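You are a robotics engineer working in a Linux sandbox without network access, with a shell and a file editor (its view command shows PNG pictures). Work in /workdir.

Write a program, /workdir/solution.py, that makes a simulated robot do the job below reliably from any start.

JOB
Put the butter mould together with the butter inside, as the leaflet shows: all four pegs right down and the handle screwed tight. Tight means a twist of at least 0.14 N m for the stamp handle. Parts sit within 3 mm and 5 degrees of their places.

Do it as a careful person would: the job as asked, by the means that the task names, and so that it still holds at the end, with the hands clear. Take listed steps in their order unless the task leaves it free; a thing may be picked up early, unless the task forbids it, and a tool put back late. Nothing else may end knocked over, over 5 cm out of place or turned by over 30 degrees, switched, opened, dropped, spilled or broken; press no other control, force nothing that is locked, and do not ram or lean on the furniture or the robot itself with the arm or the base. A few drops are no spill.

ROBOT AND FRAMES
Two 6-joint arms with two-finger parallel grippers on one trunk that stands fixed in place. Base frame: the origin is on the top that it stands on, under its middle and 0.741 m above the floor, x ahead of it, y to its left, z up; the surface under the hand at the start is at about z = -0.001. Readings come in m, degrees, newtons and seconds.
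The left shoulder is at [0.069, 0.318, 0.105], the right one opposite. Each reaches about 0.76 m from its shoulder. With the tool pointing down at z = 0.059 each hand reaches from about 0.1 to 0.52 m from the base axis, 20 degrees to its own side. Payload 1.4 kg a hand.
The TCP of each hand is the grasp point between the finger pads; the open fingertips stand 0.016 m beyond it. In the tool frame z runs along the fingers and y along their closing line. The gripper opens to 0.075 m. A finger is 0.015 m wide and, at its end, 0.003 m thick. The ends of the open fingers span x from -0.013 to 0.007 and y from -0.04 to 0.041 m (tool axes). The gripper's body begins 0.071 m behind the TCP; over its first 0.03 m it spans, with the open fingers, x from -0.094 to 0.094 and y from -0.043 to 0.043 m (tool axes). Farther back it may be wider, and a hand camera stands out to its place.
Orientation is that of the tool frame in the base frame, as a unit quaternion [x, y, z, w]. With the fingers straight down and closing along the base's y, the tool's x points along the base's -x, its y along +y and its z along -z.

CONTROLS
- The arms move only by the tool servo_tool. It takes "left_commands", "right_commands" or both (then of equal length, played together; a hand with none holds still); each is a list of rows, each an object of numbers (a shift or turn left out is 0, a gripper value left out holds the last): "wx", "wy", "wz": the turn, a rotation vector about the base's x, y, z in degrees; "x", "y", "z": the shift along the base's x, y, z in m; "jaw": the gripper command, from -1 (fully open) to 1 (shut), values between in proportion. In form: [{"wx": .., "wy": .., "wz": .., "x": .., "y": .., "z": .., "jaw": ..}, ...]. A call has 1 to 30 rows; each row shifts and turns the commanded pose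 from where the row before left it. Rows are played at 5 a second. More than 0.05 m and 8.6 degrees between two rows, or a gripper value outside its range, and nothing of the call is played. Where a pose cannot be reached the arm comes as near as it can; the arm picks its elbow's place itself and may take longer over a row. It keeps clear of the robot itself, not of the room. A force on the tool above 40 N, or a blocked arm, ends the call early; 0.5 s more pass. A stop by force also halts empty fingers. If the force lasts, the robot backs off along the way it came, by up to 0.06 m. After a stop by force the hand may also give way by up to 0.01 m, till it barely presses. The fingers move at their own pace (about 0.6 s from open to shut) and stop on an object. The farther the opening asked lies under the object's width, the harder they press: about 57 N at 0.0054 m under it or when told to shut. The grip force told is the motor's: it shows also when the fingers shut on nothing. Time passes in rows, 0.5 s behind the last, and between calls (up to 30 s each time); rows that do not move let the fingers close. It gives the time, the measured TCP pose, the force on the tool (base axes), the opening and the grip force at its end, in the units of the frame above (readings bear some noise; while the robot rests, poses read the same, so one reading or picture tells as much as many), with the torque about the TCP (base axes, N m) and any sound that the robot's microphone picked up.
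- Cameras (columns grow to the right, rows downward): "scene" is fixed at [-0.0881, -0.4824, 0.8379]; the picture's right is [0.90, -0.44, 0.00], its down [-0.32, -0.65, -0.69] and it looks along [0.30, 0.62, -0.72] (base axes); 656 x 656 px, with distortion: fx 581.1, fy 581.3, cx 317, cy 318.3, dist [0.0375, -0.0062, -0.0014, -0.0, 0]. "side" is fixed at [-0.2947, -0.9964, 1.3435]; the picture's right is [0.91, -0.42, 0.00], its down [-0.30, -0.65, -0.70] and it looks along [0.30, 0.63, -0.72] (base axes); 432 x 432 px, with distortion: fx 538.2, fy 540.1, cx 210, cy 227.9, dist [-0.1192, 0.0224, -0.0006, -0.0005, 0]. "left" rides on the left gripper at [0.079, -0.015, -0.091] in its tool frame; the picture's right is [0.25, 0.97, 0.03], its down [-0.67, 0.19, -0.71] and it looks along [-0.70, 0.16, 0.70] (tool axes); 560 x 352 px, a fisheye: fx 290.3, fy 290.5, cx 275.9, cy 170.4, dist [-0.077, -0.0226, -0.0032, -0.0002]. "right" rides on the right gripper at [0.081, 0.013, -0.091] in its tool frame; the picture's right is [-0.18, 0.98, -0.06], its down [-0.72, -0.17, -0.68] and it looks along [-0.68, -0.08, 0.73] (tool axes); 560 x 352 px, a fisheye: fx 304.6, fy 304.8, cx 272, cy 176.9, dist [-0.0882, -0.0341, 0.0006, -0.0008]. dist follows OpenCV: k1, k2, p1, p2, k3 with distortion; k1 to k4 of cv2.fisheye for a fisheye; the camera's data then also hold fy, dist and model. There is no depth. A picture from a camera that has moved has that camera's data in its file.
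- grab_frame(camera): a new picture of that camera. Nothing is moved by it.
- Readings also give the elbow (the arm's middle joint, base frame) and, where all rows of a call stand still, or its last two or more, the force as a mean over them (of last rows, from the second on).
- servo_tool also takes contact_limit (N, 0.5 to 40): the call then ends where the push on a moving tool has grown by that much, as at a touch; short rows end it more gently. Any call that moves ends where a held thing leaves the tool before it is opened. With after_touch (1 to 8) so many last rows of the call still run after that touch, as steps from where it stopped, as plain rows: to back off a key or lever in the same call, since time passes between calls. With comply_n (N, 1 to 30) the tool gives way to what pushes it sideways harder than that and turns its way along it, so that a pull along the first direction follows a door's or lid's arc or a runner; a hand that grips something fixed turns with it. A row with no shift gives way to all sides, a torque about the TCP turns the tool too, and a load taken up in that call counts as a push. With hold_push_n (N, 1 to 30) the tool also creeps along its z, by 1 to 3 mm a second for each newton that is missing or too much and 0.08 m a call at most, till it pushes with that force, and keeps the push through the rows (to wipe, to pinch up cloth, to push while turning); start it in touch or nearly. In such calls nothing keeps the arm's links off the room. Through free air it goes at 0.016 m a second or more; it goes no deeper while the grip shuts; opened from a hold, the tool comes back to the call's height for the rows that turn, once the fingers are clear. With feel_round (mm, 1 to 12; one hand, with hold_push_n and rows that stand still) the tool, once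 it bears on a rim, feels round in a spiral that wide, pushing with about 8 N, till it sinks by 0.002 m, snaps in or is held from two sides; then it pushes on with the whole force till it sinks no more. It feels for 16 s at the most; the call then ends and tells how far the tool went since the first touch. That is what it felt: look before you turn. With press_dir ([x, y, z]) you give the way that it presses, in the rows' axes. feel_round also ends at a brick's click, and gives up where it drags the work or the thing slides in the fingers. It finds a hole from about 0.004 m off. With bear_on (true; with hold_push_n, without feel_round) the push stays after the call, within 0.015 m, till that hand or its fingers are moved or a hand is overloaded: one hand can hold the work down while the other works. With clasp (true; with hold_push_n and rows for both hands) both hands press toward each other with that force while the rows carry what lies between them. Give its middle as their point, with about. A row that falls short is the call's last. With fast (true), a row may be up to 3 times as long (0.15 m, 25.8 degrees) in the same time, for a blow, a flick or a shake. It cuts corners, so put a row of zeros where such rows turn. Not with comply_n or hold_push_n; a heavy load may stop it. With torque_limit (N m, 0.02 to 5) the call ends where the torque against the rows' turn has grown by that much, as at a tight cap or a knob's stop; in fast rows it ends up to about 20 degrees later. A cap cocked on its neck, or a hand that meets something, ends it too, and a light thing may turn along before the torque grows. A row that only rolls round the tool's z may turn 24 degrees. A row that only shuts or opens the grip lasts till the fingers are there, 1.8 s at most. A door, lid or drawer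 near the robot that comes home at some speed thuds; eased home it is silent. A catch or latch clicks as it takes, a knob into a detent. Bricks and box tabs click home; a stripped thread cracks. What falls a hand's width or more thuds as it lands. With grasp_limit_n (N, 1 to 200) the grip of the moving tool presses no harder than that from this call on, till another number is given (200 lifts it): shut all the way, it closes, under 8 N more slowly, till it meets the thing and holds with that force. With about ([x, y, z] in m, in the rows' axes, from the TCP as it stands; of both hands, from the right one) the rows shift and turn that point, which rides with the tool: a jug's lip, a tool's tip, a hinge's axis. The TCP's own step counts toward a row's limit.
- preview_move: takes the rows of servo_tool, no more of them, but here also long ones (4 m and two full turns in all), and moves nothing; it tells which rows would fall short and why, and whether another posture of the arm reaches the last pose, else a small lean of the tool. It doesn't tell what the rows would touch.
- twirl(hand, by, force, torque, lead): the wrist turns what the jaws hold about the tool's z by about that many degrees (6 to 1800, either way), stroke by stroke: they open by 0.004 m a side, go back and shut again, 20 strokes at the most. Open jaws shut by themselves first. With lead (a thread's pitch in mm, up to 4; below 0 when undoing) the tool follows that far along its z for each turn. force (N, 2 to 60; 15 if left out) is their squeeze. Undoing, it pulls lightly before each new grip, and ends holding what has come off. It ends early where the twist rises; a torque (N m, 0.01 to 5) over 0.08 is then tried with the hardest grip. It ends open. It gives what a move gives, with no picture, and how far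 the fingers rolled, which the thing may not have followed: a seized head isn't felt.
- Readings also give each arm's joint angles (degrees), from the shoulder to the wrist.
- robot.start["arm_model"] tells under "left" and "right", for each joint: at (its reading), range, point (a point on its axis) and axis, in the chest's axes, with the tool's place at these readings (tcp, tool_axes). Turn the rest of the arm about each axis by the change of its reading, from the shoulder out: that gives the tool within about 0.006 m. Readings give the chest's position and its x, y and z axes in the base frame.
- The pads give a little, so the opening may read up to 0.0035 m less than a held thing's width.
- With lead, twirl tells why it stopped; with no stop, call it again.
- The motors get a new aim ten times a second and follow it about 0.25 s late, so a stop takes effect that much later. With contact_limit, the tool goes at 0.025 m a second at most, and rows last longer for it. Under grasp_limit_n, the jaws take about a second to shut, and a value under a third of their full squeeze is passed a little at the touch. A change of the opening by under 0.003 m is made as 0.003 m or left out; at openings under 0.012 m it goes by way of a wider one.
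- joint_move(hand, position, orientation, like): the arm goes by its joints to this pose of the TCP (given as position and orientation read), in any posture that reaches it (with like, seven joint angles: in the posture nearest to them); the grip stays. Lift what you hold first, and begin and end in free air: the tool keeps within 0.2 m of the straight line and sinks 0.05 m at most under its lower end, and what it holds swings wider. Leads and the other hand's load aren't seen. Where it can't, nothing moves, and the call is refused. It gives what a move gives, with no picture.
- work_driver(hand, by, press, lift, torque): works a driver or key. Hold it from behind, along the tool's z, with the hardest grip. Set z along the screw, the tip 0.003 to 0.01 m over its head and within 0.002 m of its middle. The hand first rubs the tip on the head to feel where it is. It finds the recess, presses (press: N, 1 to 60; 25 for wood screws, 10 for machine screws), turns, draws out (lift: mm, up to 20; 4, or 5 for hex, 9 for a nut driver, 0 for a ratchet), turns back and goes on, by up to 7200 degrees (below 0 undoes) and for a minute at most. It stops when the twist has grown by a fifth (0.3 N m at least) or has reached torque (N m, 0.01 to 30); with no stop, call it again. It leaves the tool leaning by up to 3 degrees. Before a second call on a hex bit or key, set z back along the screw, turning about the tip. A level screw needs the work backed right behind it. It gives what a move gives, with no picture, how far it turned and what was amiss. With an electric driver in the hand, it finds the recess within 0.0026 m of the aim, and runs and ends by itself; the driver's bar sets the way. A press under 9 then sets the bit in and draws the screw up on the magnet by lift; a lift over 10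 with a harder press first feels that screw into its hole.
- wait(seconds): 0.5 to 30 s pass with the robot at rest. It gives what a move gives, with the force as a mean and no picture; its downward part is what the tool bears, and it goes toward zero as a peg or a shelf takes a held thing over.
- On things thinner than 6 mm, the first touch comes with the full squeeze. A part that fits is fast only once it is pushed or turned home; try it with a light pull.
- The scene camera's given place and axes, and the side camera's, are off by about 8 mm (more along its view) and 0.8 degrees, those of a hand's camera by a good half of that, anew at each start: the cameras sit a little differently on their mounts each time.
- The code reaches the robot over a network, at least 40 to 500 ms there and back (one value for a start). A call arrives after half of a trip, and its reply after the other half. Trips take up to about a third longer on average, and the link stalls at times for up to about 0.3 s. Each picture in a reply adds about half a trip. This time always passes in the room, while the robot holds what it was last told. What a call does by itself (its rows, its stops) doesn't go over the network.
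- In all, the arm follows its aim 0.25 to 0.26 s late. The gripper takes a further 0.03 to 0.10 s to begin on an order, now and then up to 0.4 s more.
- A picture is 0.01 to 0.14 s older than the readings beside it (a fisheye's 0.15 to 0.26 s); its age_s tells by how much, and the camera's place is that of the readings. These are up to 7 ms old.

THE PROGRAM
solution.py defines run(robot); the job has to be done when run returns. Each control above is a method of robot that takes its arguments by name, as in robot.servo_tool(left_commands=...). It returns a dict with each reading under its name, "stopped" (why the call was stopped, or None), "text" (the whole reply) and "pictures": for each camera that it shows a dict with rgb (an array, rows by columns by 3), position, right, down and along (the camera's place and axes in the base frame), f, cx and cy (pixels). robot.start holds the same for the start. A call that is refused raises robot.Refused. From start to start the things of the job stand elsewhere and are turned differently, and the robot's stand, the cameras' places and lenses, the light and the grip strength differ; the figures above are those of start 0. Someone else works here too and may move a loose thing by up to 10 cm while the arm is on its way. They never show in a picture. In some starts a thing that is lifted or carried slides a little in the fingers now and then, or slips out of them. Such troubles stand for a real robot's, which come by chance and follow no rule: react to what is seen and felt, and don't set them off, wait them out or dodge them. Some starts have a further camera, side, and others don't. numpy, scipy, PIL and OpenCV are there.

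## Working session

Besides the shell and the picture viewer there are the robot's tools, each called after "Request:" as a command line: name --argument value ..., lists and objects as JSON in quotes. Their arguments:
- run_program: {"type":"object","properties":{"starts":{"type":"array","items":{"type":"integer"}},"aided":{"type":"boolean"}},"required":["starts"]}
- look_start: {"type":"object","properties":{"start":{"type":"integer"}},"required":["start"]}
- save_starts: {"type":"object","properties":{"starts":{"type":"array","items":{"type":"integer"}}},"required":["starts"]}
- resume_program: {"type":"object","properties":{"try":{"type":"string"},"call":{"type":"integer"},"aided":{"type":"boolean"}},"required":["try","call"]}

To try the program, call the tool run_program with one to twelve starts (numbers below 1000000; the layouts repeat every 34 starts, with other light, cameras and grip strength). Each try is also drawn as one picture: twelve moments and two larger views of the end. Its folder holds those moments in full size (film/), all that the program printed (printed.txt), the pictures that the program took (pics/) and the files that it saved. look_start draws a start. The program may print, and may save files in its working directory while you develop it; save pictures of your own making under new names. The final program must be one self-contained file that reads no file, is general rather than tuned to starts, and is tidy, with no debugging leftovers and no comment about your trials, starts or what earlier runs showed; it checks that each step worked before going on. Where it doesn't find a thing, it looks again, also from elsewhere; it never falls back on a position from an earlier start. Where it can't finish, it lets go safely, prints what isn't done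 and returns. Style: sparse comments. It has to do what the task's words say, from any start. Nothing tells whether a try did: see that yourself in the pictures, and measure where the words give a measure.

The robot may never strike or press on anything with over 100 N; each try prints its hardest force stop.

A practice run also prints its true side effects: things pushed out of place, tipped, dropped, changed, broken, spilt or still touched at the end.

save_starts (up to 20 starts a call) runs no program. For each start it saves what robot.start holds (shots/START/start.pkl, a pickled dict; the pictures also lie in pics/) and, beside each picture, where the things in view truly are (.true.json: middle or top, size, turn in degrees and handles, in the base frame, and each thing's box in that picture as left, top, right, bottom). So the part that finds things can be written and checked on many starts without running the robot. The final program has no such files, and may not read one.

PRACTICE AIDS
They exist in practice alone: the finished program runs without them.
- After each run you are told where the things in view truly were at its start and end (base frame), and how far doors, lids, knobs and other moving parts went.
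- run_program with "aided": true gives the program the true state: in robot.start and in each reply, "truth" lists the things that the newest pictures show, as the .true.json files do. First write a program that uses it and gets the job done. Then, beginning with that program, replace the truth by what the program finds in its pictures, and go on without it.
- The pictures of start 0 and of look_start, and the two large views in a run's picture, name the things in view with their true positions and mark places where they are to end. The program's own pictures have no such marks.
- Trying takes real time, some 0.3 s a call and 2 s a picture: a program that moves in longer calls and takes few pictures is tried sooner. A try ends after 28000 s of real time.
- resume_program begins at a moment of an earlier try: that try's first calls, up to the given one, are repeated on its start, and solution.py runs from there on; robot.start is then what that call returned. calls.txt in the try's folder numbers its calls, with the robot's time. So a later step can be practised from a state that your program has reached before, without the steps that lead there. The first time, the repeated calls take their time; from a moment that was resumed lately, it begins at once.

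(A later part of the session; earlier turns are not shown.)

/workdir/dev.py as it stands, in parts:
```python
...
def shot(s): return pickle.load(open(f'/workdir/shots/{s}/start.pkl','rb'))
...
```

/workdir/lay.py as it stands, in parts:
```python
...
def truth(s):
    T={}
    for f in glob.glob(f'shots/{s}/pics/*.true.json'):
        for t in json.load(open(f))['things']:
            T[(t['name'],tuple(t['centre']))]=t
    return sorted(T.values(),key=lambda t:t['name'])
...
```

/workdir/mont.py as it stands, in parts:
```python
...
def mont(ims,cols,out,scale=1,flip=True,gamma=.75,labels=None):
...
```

Request:
run_program --starts '[1,6,16,17,18,20,22,24,26,29,30,33]' --aided true

```text
start 1: the program ran to its end; ended at 705 s after 311 calls; force stops 0; side effects: none; picture: runs/016_start1/film.png
truly, at the start (base frame, m): mould board middle [0.43, 0.249, 0.007], turned -120.0 degrees; long side middle [0.7, 0.329, 0.034], turned 24.0 degrees; long side middle [0.721, 0.281, 0.034], turned 24.0 degrees; end piece middle [0.658, 0.424, 0.034], turned 24.0 degrees; end piece middle [0.679, 0.376, 0.034], turned 24.0 degrees; peg middle [0.163, 0.163, 0.032], turned 30.0 degrees; peg middle [0.121, 0.144, 0.032], turned 13.0 degrees; peg middle [0.078, 0.126, 0.032], turned 4.0 degrees; peg middle [0.036, 0.107, 0.032], turned 163.0 degrees; butter block middle [0.207, -0.069, 0.02], turned -35.0 degrees; butter stamp middle [0.412, -0.064, 0.008], turned 174.0 degrees; stamp handle middle [0.561, 0.132, 0.008], turned -132.0 degrees; slotted holder middle [0.689, 0.352, 0.003], turned -156.0 degrees; butter tile middle [0.277, -0.017, -0.004], turned 47.0 degrees; leaflet middle [0.67, -0.093, 0.125], turned -140.0 degrees; peg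 holder middle [0.099, 0.135, 0.01], turned -156.0 degrees
truly, at the end (base frame, m): mould board middle [0.43, 0.249, 0.007], turned -120.0 degrees; long side middle [0.458, 0.225, 0.044], turned 60.0 degrees; long side middle [0.391, 0.254, 0.044], turned 60.0 degrees; end piece middle [0.393, 0.186, 0.044], turned -23.0 degrees; end piece middle [0.46, 0.303, 0.044], turned -29.0 degrees; peg middle [0.163, 0.163, 0.032], turned 30.0 degrees; peg middle [0.121, 0.144, 0.032], turned 13.0 degrees; peg middle [0.42, 0.16, 0.06], turned 131.0 degrees; peg middle [0.036, 0.107, 0.032], turned 163.0 degrees; butter block middle [0.207, -0.069, 0.02], turned -35.0 degrees; butter stamp middle [0.412, -0.064, 0.008], turned 174.0 degrees; stamp handle middle [0.561, 0.132, 0.008], turned -132.0 degrees
Giving up: the arm is stopped on its way.
Not done: peg not in its place, peg not in its place, peg not in its place, butter not in its place, stamp not in its place, handle not in its place, handle not tight.

start 6: the program ran to its end; ended at 916 s after 424 calls; force stops 0; side effects: bm butter is still touched; picture: runs/016_start6/film.png
truly, at the start (base frame, m): 
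truly, at the end (base frame, m): 
CRASH rry(arm, part, *hold, seat.via)[0]):
                       ~~~~~~~~~~^^^^^^^^^^^^^^^^^^^^^^^^^^^^
  File "solution.py", line 1372, in carry
    how, frame = HANDLING[part.kind], seat.frame()
                                      ^^^^^^^^^^
AttributeError: 'NoneType' object has no attribute 'frame'

start 16: the program ran to its end; ended at 1776 s after 967 calls; force stops 0; side effects: none; picture: runs/016_start16/film.png
truly, at the start (base frame, m): mould board middle [0.294, 0.145, 0.01], turned -89.0 degrees; long side middle [0.283, 0.395, 0.037], turned 97.0 degrees; long side middle [0.334, 0.403, 0.037], turned 98.0 degrees; end piece middle [0.18, 0.38, 0.037], turned 98.0 degrees; end piece middle [0.231, 0.388, 0.037], turned 98.0 degrees; peg middle [0.189, -0.11, 0.035], turned -30.0 degrees; peg middle [0.197, -0.155, 0.035], turned -180.0 degrees; peg middle [0.205, -0.2, 0.035], turned 97.0 degrees; peg middle [0.213, -0.245, 0.035], turned -148.0 degrees; butter block middle [0.142, 0.02, 0.017], turned -66.0 degrees; butter stamp middle [0.452, 0.058, 0.011], turned 110.0 degrees; stamp handle middle [0.466, 0.185, 0.01], turned -69.0 degrees; butter tile middle [0.418, -0.152, -0.001], turned -66.0 degrees; slotted holder middle [0.257, 0.392, 0.006], turned -82.0 degrees; peg holder middle [0.201, -0.177, 0.013], turned -80.0 degrees; leaflet middle [0.651, 0.107, 0.127], turned -81.0 degrees
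truly, at the end (base frame, m): mould board middle [0.293, 0.144, 0.01], turned -89.0 degrees; long side middle [0.256, 0.146, 0.047], turned 91.0 degrees; long side middle [0.329, 0.144, 0.047], turned 91.0 degrees; end piece middle [0.293, 0.082, 0.047], turned -180.0 degrees; end piece middle [0.291, 0.207, 0.047], turned -180.0 degrees; peg middle [0.331, 0.068, 0.063], turned -43.0 degrees; peg middle [0.327, 0.22, 0.063], turned 51.0 degrees; peg middle [0.256, 0.221, 0.063], turned 74.0 degrees; peg middle [0.258, 0.069, 0.063], turned -74.0 degrees; butter block middle [0.292, 0.147, 0.047], turned -88.0 degrees; butter stamp middle [0.292, 0.145, 0.085], turned 90.0 degrees; stamp handle middle [0.141, 0.091, 0.01], turned -132.0 degrees; slotted holder middle [0.257, 0.392, 0.006], turned -82.0 degrees; peg holder middle [0.201, -0.178, 0.013], turned -80.0 degrees
Giving up: the arm is stopped on its way.
Not done: handle not in its place, handle not tight.

start 17: the program ran to its end; ended at 1861 s after 695 calls; force stops 0; side effects: none; picture: runs/016_start17/film.png
truly, at the start (base frame, m): mould board middle [0.32, 0.201, 0.014], turned -168.0 degrees; long side middle [0.658, 0.18, 0.041], turned 24.0 degrees; long side middle [0.679, 0.133, 0.041], turned 24.0 degrees; end piece middle [0.615, 0.275, 0.041], turned 24.0 degrees; end piece middle [0.636, 0.228, 0.041], turned 24.0 degrees; peg middle [0.251, -0.027, 0.039], turned -48.0 degrees; peg middle [0.218, -0.059, 0.039], turned -169.0 degrees; peg middle [0.185, -0.091, 0.039], turned -89.0 degrees; peg middle [0.152, -0.123, 0.039], turned 68.0 degrees; butter block middle [0.107, 0.139, 0.021], turned 14.0 degrees; butter stamp middle [0.33, -0.092, 0.023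], turned 44.0 degrees; stamp handle middle [0.483, 0.077, 0.015], turned 36.0 degrees; peg holder middle [0.202, -0.075, 0.017], turned -136.0 degrees; leaflet middle [0.554, -0.174, 0.132], turned -134.0 degrees; butter tile middle [0.391, -0.062, 0.003], turned -151.0 degrees; slotted holder middle [0.647, 0.204, 0.01], turned -156.0 degrees
truly, at the end (base frame, m): mould board middle [0.243, 0.313, 0.014], turned -157.0 degrees; long side middle [0.253, 0.278, 0.051], turned 23.0 degrees; long side middle [0.228, 0.346, 0.051], turned 23.0 degrees; end piece middle [0.182, 0.287, 0.051], turned -70.0 degrees; end piece middle [0.3, 0.337, 0.051], turned -70.0 degrees; peg middle [0.183, 0.249, 0.067], turned 132.0 degrees; peg middle [0.158, 0.317, 0.067], turned -55.0 degrees; peg middle [0.299, 0.376, 0.067], turned 5.0 degrees; peg middle [0.323, 0.308, 0.067], turned -91.0 degrees; butter block middle [0.239, 0.312, 0.051], turned -158.0 degrees; butter stamp middle [0.237, 0.32, 0.095], turned 23.0 degrees; stamp handle middle [0.239, 0.315, 0.119], turned 158.0 degrees
Giving up: the board is not where it was.
Not done: end piece not in its place.

start 18: the program ran to its end; ended at 1504 s after 652 calls; force stops 0; side effects: none; picture: runs/016_start18/film.png
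truly, at the start (base frame, m): mould board middle [0.283, 0.199, 0.014], turned -86.0 degrees; long side middle [0.239, 0.506, 0.041], turned 111.0 degrees; long side middle [0.287, 0.524, 0.041], turned 111.0 degrees; end piece middle [0.142, 0.468, 0.041], turned 111.0 degrees; end piece middle [0.19, 0.487, 0.041], turned 111.0 degrees; peg middle [0.119, 0.009, 0.039], turned 140.0 degrees; peg middle [0.143, -0.03, 0.039], turned 37.0 degrees; peg middle [0.167, -0.07, 0.039], turned -156.0 degrees; peg middle [0.19, -0.109, 0.039], turned 85.0 degrees; butter block middle [0.405, -0.003, 0.029], turned 164.0 degrees; butter stamp middle [0.432, 0.279, 0.015], turned -177.0 degrees; stamp handle middle [0.444, 0.375, 0.015], turned 20.0 degrees; leaflet middle [0.658, 0.26, 0.131], turned -85.0 degrees; butter tile middle [0.427, -0.038, 0.003], turned -22.0 degrees; slotted holder middle [0.214, 0.496, 0.01], turned -69.0 degrees; peg holder middle [0.155, -0.05, 0.017], turned -59.0 degrees
truly, at the end (base frame, m): mould board middle [0.283, 0.199, 0.014], turned -87.0 degrees; long side middle [0.247, 0.197, 0.051], turned -87.0 degrees; long side middle [0.319, 0.202, 0.051], turned -87.0 degrees; end piece middle [0.287, 0.137, 0.051], turned 3.0 degrees; end piece middle [0.28, 0.262, 0.051], turned 4.0 degrees; peg middle [0.315, 0.278, 0.067], turned 51.0 degrees; peg middle [0.25, 0.121, 0.067], turned 162.0 degrees; peg middle [0.323, 0.126, 0.067], turned -41.0 degrees; peg middle [0.242, 0.273, 0.067], turned -36.0 degrees; butter block middle [0.282, 0.201, 0.051], turned 95.0 degrees; butter stamp middle [0.282, 0.199, 0.089], turned -87.0 degrees; stamp handle middle [0.282, 0.199, 0.114], turned -156.0 degrees; slotted holder middle [0.215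, 0.496, 0.01], turned -69.0 degrees; apple cider bottle middle [0.412, -0.81, 0.074], turned -85.0 degrees
The mould is together and the handle is tight.

start 20: the program ran to its end; ended at 1036 s after 425 calls; force stops 1, the hardest at 53 N; side effects: bm peg4 is still touched; picture: runs/016_start20/film.png
truly, at the start (base frame, m): mould board middle [0.191, 0.178, 0.013], turned -95.0 degrees; long side middle [0.422, 0.423, 0.04], turned -86.0 degrees; long side middle [0.474, 0.426, 0.04], turned 93.0 degrees; end piece middle [0.318, 0.416, 0.04], turned 93.0 degrees; end piece middle [0.37, 0.419, 0.04], turned 93.0 degrees; peg middle [0.208, -0.092, 0.038], turned -164.0 degrees; peg middle [0.19, -0.135, 0.038], turned 23.0 degrees; peg middle [0.172, -0.177, 0.038], turned 173.0 degrees; peg middle [0.154, -0.219, 0.038], turned -149.0 degrees; butter block middle [0.393, -0.231, 0.02], turned -167.0 degrees; butter stamp middle [0.491, 0.008, 0.014], turned 26.0 degrees; stamp handle middle [0.397, 0.149, 0.014], turned 144.0 degrees; butter tile middle [0.341, -0.124, 0.002], turned -94.0 degrees; slotted holder middle [0.396, 0.421, 0.009], turned -87.0 degrees; peg holder middle [0.181, -0.156, 0.016], turned -113.0 degrees; leaflet middle [0.695, 0.034, 0.131], turned -89.0 degrees
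truly, at the end (base frame, m): mould board middle [0.221, 0.187, 0.013], turned -89.0 degrees; long side middle [0.185, 0.186, 0.05], turned -89.0 degrees; long side middle [0.258, 0.19, 0.05], turned 91.0 degrees; end piece middle [0.221, 0.255, 0.05], turned -5.0 degrees; end piece middle [0.223, 0.125, 0.05], turned -178.0 degrees; peg middle [0.258, 0.113, 0.066], turned -137.0 degrees; peg middle [0.257, 0.265, 0.066], turned -109.0 degrees; peg middle [0.186, 0.111, 0.066], turned -140.0 degrees; peg middle [0.23, 0.236, 0.257], turned -53.0 degrees; butter block middle [0.393, -0.231, 0.02], turned -167.0 degrees; butter stamp middle [0.491, 0.008, 0.014], turned 26.0 degrees; stamp handle middle [0.397, 0.149, 0.014], turned 144.0 degrees; slotted holder middle [0.396, 0.421, 0.009], turned -87.0 degrees; apple cider bottle middle [0.259, -0.875, 0.073], turned -94.0 degrees
CRASH rry(arm, part, *hold, seat.via)[0]):
                       ~~~~~~~~~~^^^^^^^^^^^^^^^^^^^^^^^^^^^^
  File "solution.py", line 1372, in carry
    how, frame = HANDLING[part.kind], seat.frame()
                                      ^^^^^^^^^^
AttributeError: 'NoneType' object has no attribute 'frame'

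start 22: the program ran to its end; ended at 396 s after 147 calls; force stops 0; side effects: none; picture: runs/016_start22/film.png
truly, at the start (base frame, m): mould board middle [0.181, 0.092, 0.013], turned 87.0 degrees; long side middle [0.341, 0.347, 0.04], turned 99.0 degrees; long side middle [0.392, 0.355, 0.04], turned 99.0 degrees; end piece middle [0.238, 0.331, 0.04], turned 99.0 degrees; end piece middle [0.29, 0.339, 0.04], turned 99.0 degrees; peg middle [0.26, -0.139, 0.038], turned 62.0 degrees; peg middle [0.232, -0.175, 0.038], turned -3.0 degrees; peg middle [0.203, -0.21, 0.038], turned -175.0 degrees; peg middle [0.174, -0.246, 0.038], turned -98.0 degrees; butter block middle [0.298, -0.347, 0.02], turned -164.0 degrees; butter stamp middle [0.399, 0.007, 0.014], turned -65.0 degrees; stamp handle middle [0.446, 0.225, 0.014], turned -141.0 degrees; slotted holder middle [0.315, 0.343, 0.009], turned -81.0 degrees; butter tile middle [0.348, -0.213, 0.002], turned -93.0 degrees; peg holder middle [0.217, -0.192, 0.016], turned -129.0 degrees; leaflet middle [0.696, 0.06, 0.131], turned -102.0 degrees
truly, at the end (base frame, m): mould board middle [0.181, 0.092, 0.013], turned 87.0 degrees; long side middle [0.088, 0.08, 0.018], turned 87.0 degrees; long side middle [0.217, 0.093, 0.05], turned 88.0 degrees; end piece middle [0.237, 0.335, 0.04], turned 98.0 degrees; end piece middle [0.29, 0.339, 0.04], turned 99.0 degrees; peg middle [0.26, -0.139, 0.038], turned 62.0 degrees; peg middle [0.232, -0.175, 0.038], turned -3.0 degrees; butter block middle [0.298, -0.347, 0.02], turned -164.0 degrees; butter stamp middle [0.399, 0.007, 0.014], turned -65.0 degrees; stamp handle middle [0.446, 0.225, 0.014], turned -141.0 degrees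; slotted holder middle [0.315, 0.343, 0.009], turned -81.0 degrees; peg holder middle [0.217, -0.192, 0.016], turned -129.0 degrees
Giving up: no hand can take the long side.
Not done: end piece not in its place, long side not in its place, end piece not in its place, peg not in its place, peg not in its place, peg not in its place, peg not in its place, butter not in its place, stamp not in its place, handle not in its place, handle not tight.

start 24: the program ran to its end; ended at 2812 s after 1042 calls; force stops 0; side effects: none; picture: runs/016_start24/film.png
truly, at the start (base frame, m): mould board middle [0.243, 0.124, 0.013], turned -24.0 degrees; long side middle [0.467, 0.32, 0.04], turned 94.0 degrees; long side middle [0.519, 0.323, 0.04], turned 94.0 degrees; end piece middle [0.364, 0.313, 0.04], turned 94.0 degrees; end piece middle [0.416, 0.317, 0.04], turned 93.0 degrees; peg middle [0.291, -0.186, 0.038], turned -31.0 degrees; peg middle [0.292, -0.232, 0.038], turned 56.0 degrees; peg middle [0.293, -0.278, 0.038], turned -159.0 degrees; peg middle [0.294, -0.324, 0.038], turned -152.0 degrees; butter block middle [0.166, -0.116, 0.02], turned -111.0 degrees; butter stamp middle [0.47, 0.045, 0.014], turned 123.0 degrees; stamp handle middle [0.476, 0.173, 0.014], turned -15.0 degrees; slotted holder middle [0.441, 0.318, 0.009], turned -86.0 degrees; butter tile middle [0.437, -0.21, 0.002], turned -136.0 degrees; peg holder middle [0.293, -0.255, 0.016], turned -89.0 degrees; leaflet middle [0.69, -0.017, 0.131], turned -96.0 degrees
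truly, at the end (base frame, m): mould board middle [0.252, 0.284, 0.013], turned -16.0 degrees; long side middle [0.244, 0.324, 0.055], turned 164.0 degrees; long side middle [0.227, 0.253, 0.055], turned -16.0 degrees; end piece middle [0.175, 0.306, 0.051], turned 77.0 degrees; end piece middle [0.296, 0.272, 0.061], turned 73.0 degrees; peg middle [0.169, 0.345, 0.065], turned 5.0 degrees; peg middle [0.317, 0.304, 0.092], turned -106.0 degrees; peg middle [0.152, 0.274, 0.065], turned 142.0 degrees; peg middle [0.297, 0.234, 0.077], turned 150.0 degrees; butter block middle [0.236, 0.289, 0.05], turned -19.0 degrees; butter stamp middle [0.233, 0.291, 0.088], turned 164.0 degrees; stamp handle middle [0.233, 0.291, 0.114], turned 178.0 degrees; peg holder middle [0.293, -0.255, 0.016], turned -89.0 degrees; slotted holder middle [0.45, 0.366, 0.009], turned -108.0 degrees
Giving up: the board is not where it was.
Not done: end piece not in its place.

start 26: the program ran to its end; ended at 1175 s after 589 calls; force stops 0; side effects: none; picture: runs/016_start26/film.png
truly, at the start (base frame, m): mould board middle [0.281, 0.042, 0.013], turned 99.0 degrees; long side middle [0.319, 0.354, 0.04], turned 129.0 degrees; long side middle [0.36, 0.386, 0.04], turned 129.0 degrees; end piece middle [0.238, 0.289, 0.04], turned 129.0 degrees; end piece middle [0.279, 0.321, 0.04], turned 129.0 degrees; peg middle [0.147, -0.143, 0.038], turned 159.0 degrees; peg middle [0.146, -0.189, 0.038], turned -164.0 degrees; peg middle [0.145, -0.235, 0.038], turned -57.0 degrees; peg middle [0.144, -0.281, 0.038], turned -42.0 degrees; butter block middle [0.396, -0.198, 0.028], turned 23.0 degrees; butter stamp middle [0.494, -0.045, 0.014], turned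 -47.0 degrees; stamp handle middle [0.432, 0.137, 0.014], turned -91.0 degrees; butter tile middle [0.364, -0.247, 0.002], turned -93.0 degrees; slotted holder middle [0.299, 0.337, 0.009], turned -51.0 degrees; peg holder middle [0.146, -0.212, 0.016], turned -91.0 degrees; leaflet middle [0.685, 0.111, 0.131], turned -87.0 degrees
truly, at the end (base frame, m): mould board middle [0.281, 0.042, 0.013], turned 99.0 degrees; long side middle [0.316, 0.046, 0.05], turned 99.0 degrees; long side middle [0.244, 0.034, 0.05], turned 99.0 degrees; end piece middle [0.289, -0.02, 0.05], turned -170.0 degrees; end piece middle [0.27, 0.102, 0.05], turned -171.0 degrees; peg middle [0.328, -0.029, 0.066], turned -161.0 degrees; peg middle [0.256, -0.041, 0.066], turned 146.0 degrees; peg middle [0.305, 0.121, 0.066], turned 17.0 degrees; peg middle [0.144, -0.279, 0.038], turned -42.0 degrees; butter block middle [0.396, -0.198, 0.028], turned 23.0 degrees; butter stamp middle [0.494, -0.045, 0.014], turned -47.0 degrees; stamp handle middle [0.432, 0.137, 0.014], turned -91.0 degrees; slotted holder middle [0.3, 0.338, 0.009], turned -52.0 degrees; peg holder middle [0.146, -0.209, 0.016], turned -91.0 degrees
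Giving up: the arm is stopped on its way.
Not done: peg not in its place, butter not in its place, stamp not in its place, handle not in its place, handle not tight.

start 29: the program ran to its end; ended at 1554 s after 695 calls; force stops 0; side effects: none; picture: runs/016_start29/film.png
truly, at the start (base frame, m): mould board middle [0.283, 0.444, 0.009], turned 113.0 degrees; long side middle [0.605, 0.341, 0.036], turned -129.0 degrees; long side middle [0.646, 0.309, 0.036], turned 52.0 degrees; end piece middle [0.522, 0.404, 0.036], turned 52.0 degrees; end piece middle [0.564, 0.372, 0.036], turned 52.0 degrees; peg middle [0.193, 0.187, 0.034], turned 131.0 degrees; peg middle [0.157, 0.157, 0.034], turned -148.0 degrees; peg middle [0.122, 0.127, 0.034], turned 104.0 degrees; peg middle [0.087, 0.098, 0.034], turned -178.0 degrees; butter block middle [0.357, -0.009, 0.016], turned -76.0 degrees; butter stamp middle [0.371, 0.137, 0.01], turned 143.0 degrees; stamp handle middle [0.475, 0.177, 0.009], turned -23.0 degrees; leaflet middle [0.64, -0.015, 0.126], turned -138.0 degrees; butter tile middle [0.234, 0.081, -0.002], turned -136.0 degrees
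truly, at the end (base frame, m): mould board middle [0.283, 0.444, 0.009], turned 113.0 degrees; long side middle [0.317, 0.458, 0.046], turned -67.0 degrees; long side middle [0.25, 0.429, 0.046], turned 113.0 degrees; end piece middle [0.308, 0.387, 0.046], turned 23.0 degrees; end piece middle [0.26, 0.501, 0.046], turned 23.0 degrees; peg middle [0.279, 0.359, 0.062], turned -37.0 degrees; peg middle [0.287, 0.528, 0.062], turned 164.0 degrees; peg middle [0.221, 0.499, 0.062], turned 64.0 degrees; peg middle [0.347, 0.388, 0.062], turned -52.0 degrees; butter block middle [0.283, 0.445, 0.046], turned -66.0 degrees; butter stamp middle [0.282, 0.444, 0.084], turned -67.0 degrees; stamp handle middle [0.282, 0.444, 0.109], turned -80.0 degrees
The mould is together and the handle is tight.

start 30: the program ran to its end; ended at 1196 s after 561 calls; force stops 0; side effects: none; picture: runs/016_start30/film.png
truly, at the start (base frame, m): mould board middle [0.365, -0.2, 0.005], turned -45.0 degrees; long side middle [0.251, 0.061, 0.032], turned 89.0 degrees; long side middle [0.303, 0.061, 0.032], turned 89.0 degrees; end piece middle [0.147, 0.062, 0.032], turned 89.0 degrees; end piece middle [0.199, 0.062, 0.032], turned 89.0 degrees; peg middle [0.43, -0.401, 0.03], turned 94.0 degrees; peg middle [0.473, -0.419, 0.03], turned -160.0 degrees; peg middle [0.515, -0.437, 0.03], turned 123.0 degrees; peg middle [0.557, -0.454, 0.03], turned -76.0 degrees; butter block middle [0.536, -0.62, 0.012], turned -118.0 degrees; butter stamp middle [0.536, -0.136, 0.006], turned -68.0 degrees; stamp handle middle [0.476, -0.004, 0.006], turned 83.0 degrees; lid middle [0.317, 0.394, 0.116], turned -7.0 degrees; stoneware jar middle [0.317, 0.394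, 0.051], turned -7.0 degrees; peg holder middle [0.494, -0.428, 0.008], turned -23.0 degrees; slotted holder middle [0.225, 0.062, 0.001], turned -91.0 degrees
truly, at the end (base frame, m): mould board middle [0.365, -0.2, 0.005], turned -45.0 degrees; long side middle [0.34, -0.226, 0.042], turned -45.0 degrees; long side middle [0.391, -0.174, 0.042], turned -45.0 degrees; end piece middle [0.409, -0.244, 0.042], turned 45.0 degrees; end piece middle [0.321, -0.157, 0.042], turned 45.0 degrees; peg middle [0.444, -0.228, 0.058], turned -50.0 degrees; peg middle [0.393, -0.279, 0.058], turned -31.0 degrees; peg middle [0.337, -0.122, 0.058], turned -23.0 degrees; peg middle [0.286, -0.173, 0.058], turned -98.0 degrees; butter block middle [0.553, -0.63, 0.012], turned -124.0 degrees; butter stamp middle [0.536, -0.136, 0.006], turned -68.0 degrees; stamp handle middle [0.476, -0.004, 0.006], turned 83.0 degrees; lid middle [0.317, 0.394, 0.116], turned -7.0 degrees; stoneware jar middle [0.317, 0.394, 0.051], turned -7.0 degrees; peg holder middle [0.495, -0.428, 0.008], turned -23.0 degrees
Giving up: no hand can take the butter.
Not done: butter not in its place, stamp not in its place, handle not in its place, handle not tight.

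start 33: the program ran to its end; ended at 16 s after 8 calls; force stops 1, the hardest at 42 N; side effects: none; picture: runs/016_start33/film.png
truly, at the start (base frame, m): mould board middle [0.44, 0.291, 0.006], turned -71.0 degrees; long side middle [0.732, 0.252, 0.033], turned 22.0 degrees; long side middle [0.752, 0.204, 0.033], turned -159.0 degrees; end piece middle [0.692, 0.348, 0.033], turned 22.0 degrees; end piece middle [0.712, 0.3, 0.033], turned 22.0 degrees; peg middle [0.295, 0.232, 0.031], turned -39.0 degrees; peg middle [0.249, 0.227, 0.031], turned -173.0 degrees; peg middle [0.204, 0.223, 0.031], turned 38.0 degrees; peg middle [0.158, 0.219, 0.031], turned -80.0 degrees; butter block middle [0.213, 0.333, 0.013], turned 88.0 degrees; butter stamp middle [0.454, 0.078, 0.007], turned 145.0 degrees; stamp handle middle [0.609, 0.04, 0.006], turned 19.0 degrees; leaflet middle [0.499, -0.166, 0.123], turned 172.0 degrees; peg holder middle [0.226, 0.225, 0.009], turned -175.0 degrees; butter tile middle [0.223, 0.11, -0.005], turned -176.0 degrees; slotted holder middle [0.722, 0.276, 0.002], turned -158.0 degrees
truly, at the end (base frame, m): mould board middle [0.44, 0.291, 0.006], turned -71.0 degrees; long side middle [0.732, 0.252, 0.033], turned 22.0 degrees; long side middle [0.752, 0.204, 0.033], turned -159.0 degrees; end piece middle [0.692, 0.348, 0.033], turned 22.0 degrees; end piece middle [0.712, 0.3, 0.033], turned 22.0 degrees; peg middle [0.295, 0.232, 0.031], turned -39.0 degrees; peg middle [0.249, 0.227, 0.031], turned -173.0 degrees; peg middle [0.204, 0.223, 0.031], turned 38.0 degrees; peg middle [0.158, 0.219, 0.031], turned -80.0 degrees; butter block middle [0.213, 0.333, 0.013], turned 88.0 degrees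; butter stamp middle [0.454, 0.078, 0.007], turned 145.0 degrees; stamp handle middle [0.609, 0.04, 0.006], turned 19.0 degrees; leaflet middle [0.499, -0.166, 0.123], turned 172.0 degrees; peg holder middle [0.226, 0.225, 0.009], turned -175.0 degrees
Giving up: the arm is stopped on its way.
Not done: long side not in its place, end piece not in its place, long side not in its place, end piece not in its place, peg not in its place, peg not in its place, peg not in its place, peg not in its place, butter not in its place, stamp not in its place, handle not in its place, handle not tight.
```

```bash
cd /workdir; cp -r src src_016; for s in 1 6 16 17 18 20 22 24 26 29 30 33; do echo == $s; grep -h "SAYS\|TROUBLE\|LOST\|VERDICT\|NOWAY\|CREEP" runs/016_start$s/dev.txt | grep -v "torque grew" | sed 's/hand out of reach, approached as far as the arm can://; s/SAYS servo_tool//; s/(1 is at the shoulder)//; s/; the commanded pose.*//; s/ m[0-9]*\]/]/' | cut -c1-190 | head -7; done
```

```text
== 1
[304 692s p77]  ["left  row 23 (row 23: the arm would meet the robot's body; short by 0.011 m and 5.0 degrees)"] None
[305 694s p77]  ["left  row 3 (row 3: the arm would meet the robot's body; short by 0.012 m and 5.0 degrees)"] None
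[305 694s p77] TROUBLE the arm is stopped on its way
[306 695s p77]  ["left  row 3 (row 3: the arm would meet the robot's body; short by 0.016 m and 7.0 degrees)"] None
[307 696s p77]  ["left  row 3 (row 3: the arm would meet the robot's body; short by 0.013 m and 6.0 degrees)"] None
[307 696s p77] TROUBLE the arm is stopped on its way
[308 698s p77]  ["left  row 3 (row 3: the arm would meet the robot's body; short by 0.017 m and 7.0 degrees)"] None
== 6
[424 915s p98] TROUBLE the butter cannot be put anywhere
== 16
[304 643s p63] TROUBLE the end piece does not go into its place
[494 950s p86] TROUBLE the end piece does not go into its place
[636 1169s p102] TROUBLE the end piece does not go into its place
[947 1738s p164]  ["left  row 3 (row 3: the arm would meet the robot's body; short by 0.004 m and 0.0 degrees)"] None
[950 1740s p165]  ["left  row 1 (row 1: the arm would meet the robot's body; short by 0.005 m and 0.0 degrees)"] None
[951 1741s p165]  ["left  row 1 (row 1: the arm would meet the robot's body; short by 0.03 m and 1.0 degrees)"] None
[955 1749s p165] LOST handle
== 17
[419 1056s p100]  ['stopped in row 4 (left hand): the held thing left the tool
[631 1622s p139] CREEP [ 0.4 -1.   1.1]
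[636 1640s p141] CREEP [-0.9  0.9  1.2]
[640 1652s p143] CREEP [ 0.7 -0.8  1.2]
[644 1665s p145] CREEP [-0.1  1.2  2.2]
[674 1804s p147]  ['stopped in row 14 (left hand): the held thing left the tool
[674 1804s p147] LOST end piece
== 18
[613 1408s p142] CREEP [-1.5 -0.7  0.5]
[617 1418s p144] CREEP [ 0.4 -0.3  0.6]
[627 1452s p148] CREEP [-2.5 -1.6 -0.1]
[631 1466s p150] CREEP [-0.  -0.2  1.1]
[652 1504s p163] VERDICT side 0.7/0, side 1.3/0, piece 1.4/0, piece 2.1/1, peg 1.7/0, peg 0.7/0, peg 0.8/0, peg 0.6/0, block 2.2/2, stamp 1.0/0, handle 1.4/0
== 20
[321 776s p80] LOST board
[395 937s p94]  ["left  row 6 (row 6: the arm would meet the robot's body; short by 0.003 m and 5.0 degrees)"] None
[396 938s p94]  ["left  row 4 (row 4: the arm would meet the robot's body; short by 0.004 m and 6.0 degrees)"] None
[403 974s p95]  ["left  row 7 (row 7: the arm would meet the robot's body; short by 0.003 m and 7.0 degrees)"] None
[405 976s p96]  ["left  row 1 (row 1: the arm would meet the robot's body; short by 0.001 m and 4.0 degrees)"] None
[412 997s p97]  ["left  row 8 (row 8: the arm would meet the robot's body; short by 0.002 m and 5.0 degrees)"] None
[414 1001s p98]  ['stops so far: 1, the hardest at 53 N', 'stopped in row 9 (left hand): the force on the tool passed its limit at 53 N (the readings are from after the stop)
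== 22
[128 354s p40]  ['heard: thud', 'stopped in row 10 (left hand): the held thing left the tool
[128 354s p40] LOST long side
[130 360s p40]  ['left  row 18 (row 18: joint 4 at its end ; short by 0.026 m and 7.0 degrees)'] None
[144 383s p47] TROUBLE no hand can take the long side
[144 383s p47] TROUBLE no hand can take the long side
[144 383s p47] TROUBLE no hand can take the long side
[147 396s p48] VERDICT side 66.3/115, side 3.0/1, piece 189.9/79, piece 214.3/78, peg 162.8/0, peg 192.5/0, peg 226.6/0, peg 265.1/0, block 455.3/71, stamp 245.4/28, handle 312.9/85
== 24
[684 1616s p147] CREEP [-0.9 -1.   0.9]
[695 1657s p151] CREEP [1.2 1.3 2. ]
[752 1887s p160]  ["left  row 7 (row 7: the arm would meet the robot's body; short by 0.002 m and 5.0 degrees)"] None
[755 1891s p160]  ["left  row 1 (row 1: the arm would meet the robot's body; short by 0.007 m and 2.0 degrees)"] None
[757 1893s p161] LOST board
[758 1897s p161]  ['left  row 10 (row 10: joint 4 at its end ; short by 0.011 m and 1.0 degrees)'] None
[850 2204s p195] TROUBLE the board is not to be found
== 26
[75 224s p24]  ['left  row 15 (row 15: joint 4 at its end ; short by 0.036 m and 6.0 degrees)'] None
[497 972s p112]  ["right  row 6 (row 6: the arm would meet the robot's body; short by 0.005 m and 0.0 degrees)"] None
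[498 973s p112]  ["right  row 1 (row 1: the arm would meet the robot's body; short by 0.01 m and 1.0 degrees)"] None
[502 980s p112] LOST peg holder
[515 1019s p116]  ["right  row 7 (row 7: the arm would meet the robot's body; short by 0.005 m and 0.0 degrees)"] None
[516 1020s p116]  ["right  row 1 (row 1: the arm would meet the robot's body; short by 0.006 m and 1.0 degrees)"] None
[520 1027s p116] LOST peg holder
== 29
[636 1424s p150] CREEP [-0.1  0.7  1.9]
[658 1471s p157] CREEP [-0.7 -1.2  0.3]
[662 1483s p159] CREEP [0.1 0.4 0.5]
[669 1499s p163] CREEP [-1.5 -1.8 -0.1]
[695 1554s p178] VERDICT side 0.4/0, side 1.0/0, piece 1.4/0, piece 1.2/0, peg 1.1/0, peg 0.3/0, peg 1.3/0, peg 1.0/0, block 1.0/1, stamp 1.0/0, handle 1.4/0
== 30
[372 828s p91]  ['stopped in row 2 (right hand): the held thing left the tool
[376 835s p91] LOST butter
[396 872s p95] LOST butter
[413 904s p99] LOST butter
[428 933s p103]  ['stopped in row 8 (right hand): the held thing left the tool
[438 953s p105] LOST butter
[476 1018s p115] LOST butter
== 33
[3 7s p-1 m-1]  ['the right forearm leant on something, up to 24 N', 'stops so far: 1, the hardest at 42 N', 'stopped in row 8 (right hand): the force on the tool passed its limit at 42 N (t
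[4 9s p-1 m-1]  ['the right forearm leant on something, up to 45 N', 'hardest press of base, trunk or arm so far: 45 N', 'stops so far: 2, the hardest at 42 N', 'stopped in row 7 (right hand
[5 12s p-1 m-1]  ['the right forearm leant on something, up to 23 N', 'hardest press of base, trunk or arm so far: 45 N', 'stops so far: 2, the hardest at 42 N'] None
[6 14s p-1 m-1]  ['the right forearm leant on something, up to 46 N', 'hardest press of base, trunk or arm so far: 45 N', 'stops so far: 3, the hardest at 42 N', 'stopped in row 7 (right han
[7 16s p-1 m-1]  ['the right forearm leant on something, up to 57 N', 'hardest press of base, trunk or arm so far: 56 N', 'stops so far: 4, the hardest at 42 N', 'stopped in row 7 (right han
[8 16s p0 m-1] VERDICT side 262.5/87, side 294.6/88, piece 259.1/3, piece 261.0/3, peg 139.9/0, peg 182.7/0, peg 219.7/0, peg 260.1/0, block 232.8/21, stamp 225.9/36, handle 319.0/85
```

```bash
cd /workdir && cat mv.py; python3 mv.py 016_start33 0 9 | cut -c1-220; ls runs/016_start33 runs/016_start33/film; cat mont.py
```

```text
"mv.py RUN from to: moves"
from dev import *
np.set_printoptions(precision=1)
r=Run(sys.argv[1])
for m in r.moves:
    if int(sys.argv[2])<=m[2]<=int(sys.argv[3]):
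        goal=m[4][-1] if m[0]=='follow' else m[3]+m[4]
        print(m[0][:3],m[1][0],m[2],'ask',goal-m[3],'got',m[5]-m[3],'cmd-q',m[6]-m[5], goal.round() if m[0]=='follow' else '')
fol l 1 ask [  0.  -34.9  -1.1   4.6   0.6   0. ] got [  0.  -35.5  -1.3   4.5   1.2   0. ] cmd-q [-0.  -0.8 -0.7  0.8  0.2 -0. ] [ -1. -10. -15.  -6.   0.   1.]
fol r 2 ask [  0.  -35.1   1.    2.7  -0.7   0. ] got [  0.  -35.9   2.9   2.4  -1.1   0. ] cmd-q [-0.  -0.7 -1.   0.8 -0.4 -0. ] [  1. -10. -15.  -6.   0.  -1.]
fol r 3 ask [-65.5   0.8  -1.9   0.2   0.4   0.8] got [-19.4  -0.1  -1.6   2.5  19.    9.1] cmd-q [-0.2 -0.1 -0.   0.   0.1  0. ] [-65. -10. -15.  -6.   0.   0.]
fol r 4 ask [-46.2   0.9  -0.4  -2.3 -18.6  -8.4] got [-0.6  0.1 -0.1  0.1 -0.6 -0.4] cmd-q [-0.2 -0.  -0.   0.  -0.1 -0. ] [-65. -10. -15.  -6.   0.   0.]
fol l 5 ask [65.5  0.6  0.2  0.1 -0.6 -0.9] got [64.7  1.2  1.9 -0.1 -0.7 -0.2] cmd-q [ 0.9  0.4 -0.7  1.  -0.7 -1.4] [ 65. -10. -15.  -6.   0.   0.]
fol r 6 ask [-45.6   0.9  -0.2  -2.4 -17.9  -8. ] got [ 0.  -0.1  0.   0.1  0.1  0.1] cmd-q [-0.1 -0.  -0.   0.  -0.  -0. ] [-65. -10. -15.  -6.   0.   0.]
fol r 7 ask [-45.6   0.9  -0.3  -2.5 -18.   -8. ] got [ 0.  -0.   0.   0.   0.1 -0. ] cmd-q [-0.2 -0.  -0.   0.   0.  -0. ] [-65. -10. -15.  -6.   0.   0.]
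runs/016_start33:
calls.txt
dev.txt
film
film.png
log.pkl
pics
printed.txt
solution.py

runs/016_start33/film:
00_0s.png
01_0s.png
02_7s.png
03_7s.png
04_7s.png
05_12s.png
06_12s.png
07_16s.png
08_16s.png
09_16s.png
10_16s.png
11_16s.png
import sys,pickle,numpy as np,cv2
def mont(ims,cols,out,scale=1,flip=True,gamma=.75,labels=None):
    t=[]
    for i,im in enumerate(ims):
        if flip and im.shape[0]!=im.shape[1]: im=im[::-1,::-1]
        im=cv2.resize(np.ascontiguousarray(im),None,fx=scale,fy=scale,interpolation=cv2.INTER_CUBIC if scale>1 else cv2.INTER_AREA)
        im=(255*(im/255.)**gamma).astype(np.uint8)
        if labels: cv2.putText(im,str(labels[i]),(4,16),0,.55,(255,255,0),1,cv2.LINE_AA)
        t.append(im)
    H=max(a.shape[0] for a in t);W=max(a.shape[1] for a in t)
    M=np.zeros((H*((len(t)+cols-1)//cols),W*cols,3),np.uint8)
    for i,a in enumerate(t): M[i//cols*H:i//cols*H+a.shape[0],i%cols*W:i%cols*W+a.shape[1]]=a
    cv2.imwrite(out,M[...,::-1])
if __name__=='__main__':
    L=pickle.load(open(sys.argv[1]+'/log.pkl','rb'))[0]
    ids=[int(a) for a in sys.argv[4:]]
    mont([L[i]['pic']['rgb'] for i in ids],int(sys.argv[2]),'pics/m.png',float(sys.argv[3]),labels=ids)
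```

View /workdir/runs/016_start33/film.png

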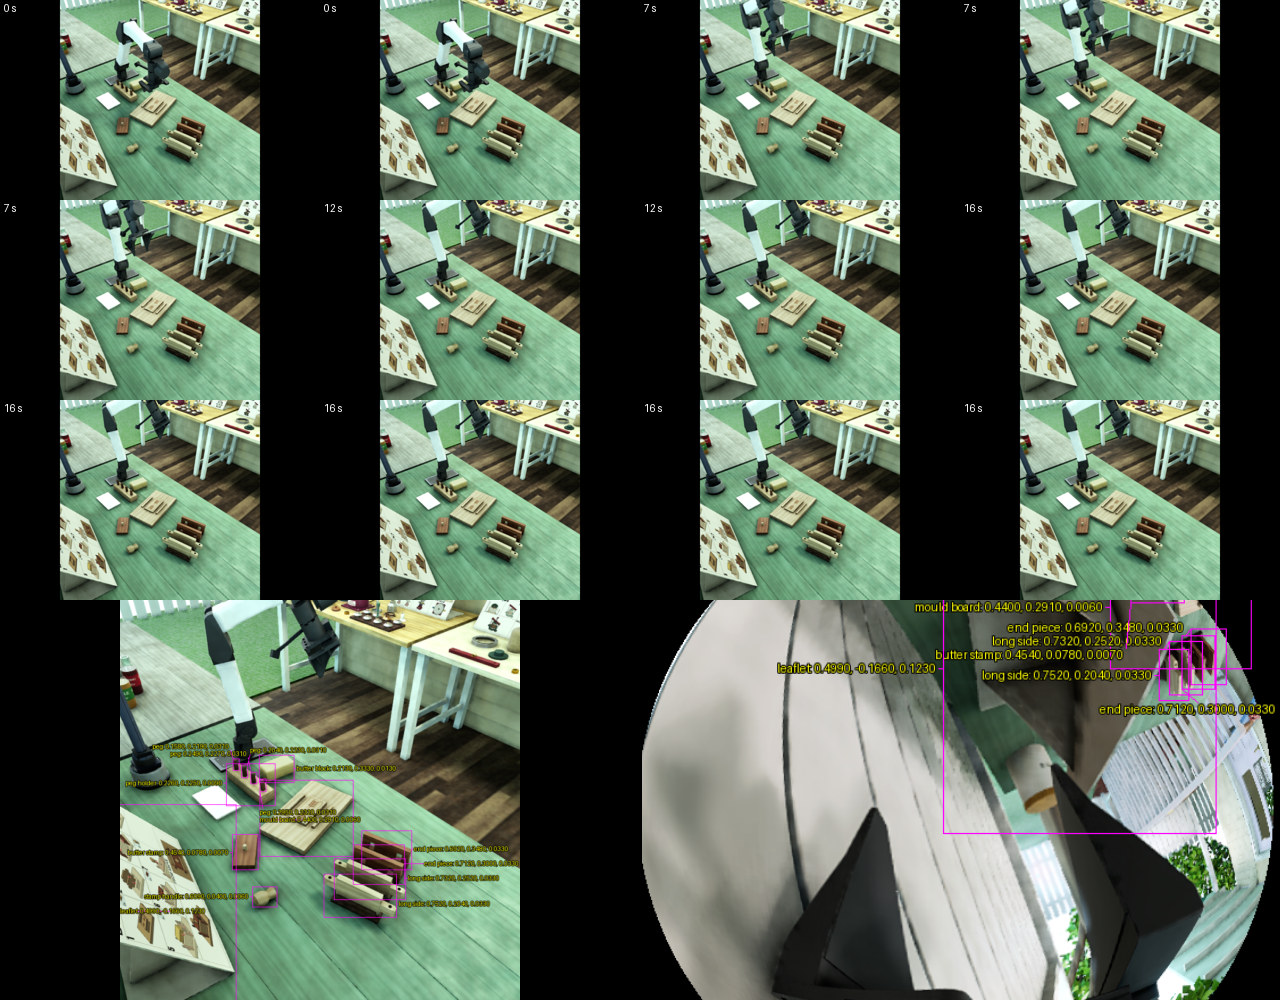

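```bash
cd /workdir && cat > t34.py <<'EOF'
from dev import *
ims=[];lab=[]
for s in (33,1,15,29):
    S=shot(s)
    for c in ('scene','right'):
        im=np.asarray(S['pictures'][c]['rgb'],np.uint8)
        ims.append(cv2.resize(im,(352,352)) if c=='scene' else im);lab.append(f'{s} {c}')
rows=[np.hstack([ims[i],ims[i+1][::-1,::-1]]) for i in range(0,8,2)]
mont(rows,2,'pics/m.png',.75,flip=False,labels=lab[::2])
EOF
python3 t34.py; cat lay.py | head -20; python3 - <<'EOF'
import sys;sys.path.insert(0,'/workdir')
from lay import truth
import numpy as np
K={'mould board','long side','end piece','peg','butter block','butter stamp','stamp handle','butter tile','slotted holder','peg holder','lid'}
for s in range(34):
    T=truth(s)
    ys=[t['centre'][1] for t in T if t['name'] in K-{'lid'}]
    print(s,'y %.2f..%.2f'%(min(ys),max(ys)) if ys else '',[(t['name'][:10],*np.round(t['centre'][:2],2).tolist()) for t in T if t['name'] not in K])
EOF
```

```text
import json,glob,pickle,numpy as np
def truth(s):
    T={}
    for f in glob.glob(f'shots/{s}/pics/*.true.json'):
        for t in json.load(open(f))['things']:
            T[(t['name'],tuple(t['centre']))]=t
    return sorted(T.values(),key=lambda t:t['name'])
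if __name__=='__main__':
  sizes={}
  for s in range(34):
    T=truth(s)
    if not T: continue
    o=f'{s}: '
    for t in T:
        sizes.setdefault(t['name'],set()).add(tuple(t['size']))
        if t['name'] in('peg','long side','end piece','leaflet','butter tile'): continue
        c=t['centre']; o+=f"{''.join(w[:2] for w in t['name'].split())}({c[0]:.2f},{c[1]:.2f},{t['yaw']:.0f}{',t%d'%t['tilt'] if t['tilt'] else ''}) "
        if t['name']=='mould board': o+=f"z{t['foot_top_z'][0]} "
    print(o)
  print(sizes)
0 y -0.12..0.54 [('leaflet', 0.65, 0.08)]
1 y -0.07..0.42 [('leaflet', 0.67, -0.09)]
2 y -0.10..0.56 [('leaflet', 0.7, 0.27)]
3 y -0.27..0.46 [('leaflet', 0.65, 0.05)]
4 y -0.16..0.53 []
5 y -0.57..0.07 [('leaflet', 0.65, -0.3)]
6  []
7 y -0.21..0.54 []
8 y -0.23..0.46 [('leaflet', 0.71, -0.03)]
9 y -0.29..0.36 []
10 y -0.40..0.23 [('leaflet', 0.58, 0.17)]
11 y -0.20..0.48 []
12 y -0.10..0.52 [('leaflet', 0.58, -0.12)]
13 y -0.09..0.56 [('leaflet', 0.65, -0.01)]
14 y -0.54..0.13 [('stoneware ', 0.66, 0.27)]
15 y -0.09..0.50 [('leaflet', 0.63, -0.11)]
16 y -0.24..0.40 [('leaflet', 0.65, 0.11)]
17 y -0.12..0.28 [('leaflet', 0.55, -0.17)]
18 y -0.11..0.52 [('leaflet', 0.66, 0.26)]
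19 y -0.10..0.60 [('leaflet', 0.69, 0.23)]
20 y -0.23..0.43 [('leaflet', 0.7, 0.03)]
21 y -0.18..0.48 [('leaflet', 0.71, 0.09)]
22 y -0.35..0.35 [('leaflet', 0.7, 0.06)]
23 y -0.14..0.48 [('leaflet', 0.7, 0.16)]
24 y -0.32..0.32 [('leaflet', 0.69, -0.02)]
25 y -0.06..0.52 [('leaflet', 0.68, -0.11)]
26 y -0.28..0.39 [('leaflet', 0.68, 0.11)]
27 y -0.46..0.23 [('stoneware ', 0.73, 0.37)]
28 y -0.12..0.47 []
29 y -0.01..0.44 [('leaflet', 0.64, -0.02)]
30 y -0.62..0.06 [('stoneware ', 0.32, 0.39)]
31 y -0.50..0.18 []
32 y -0.13..0.53 [('leaflet', 0.71, 0.07)]
33 y 0.04..0.35 [('leaflet', 0.5, -0.17)]
```

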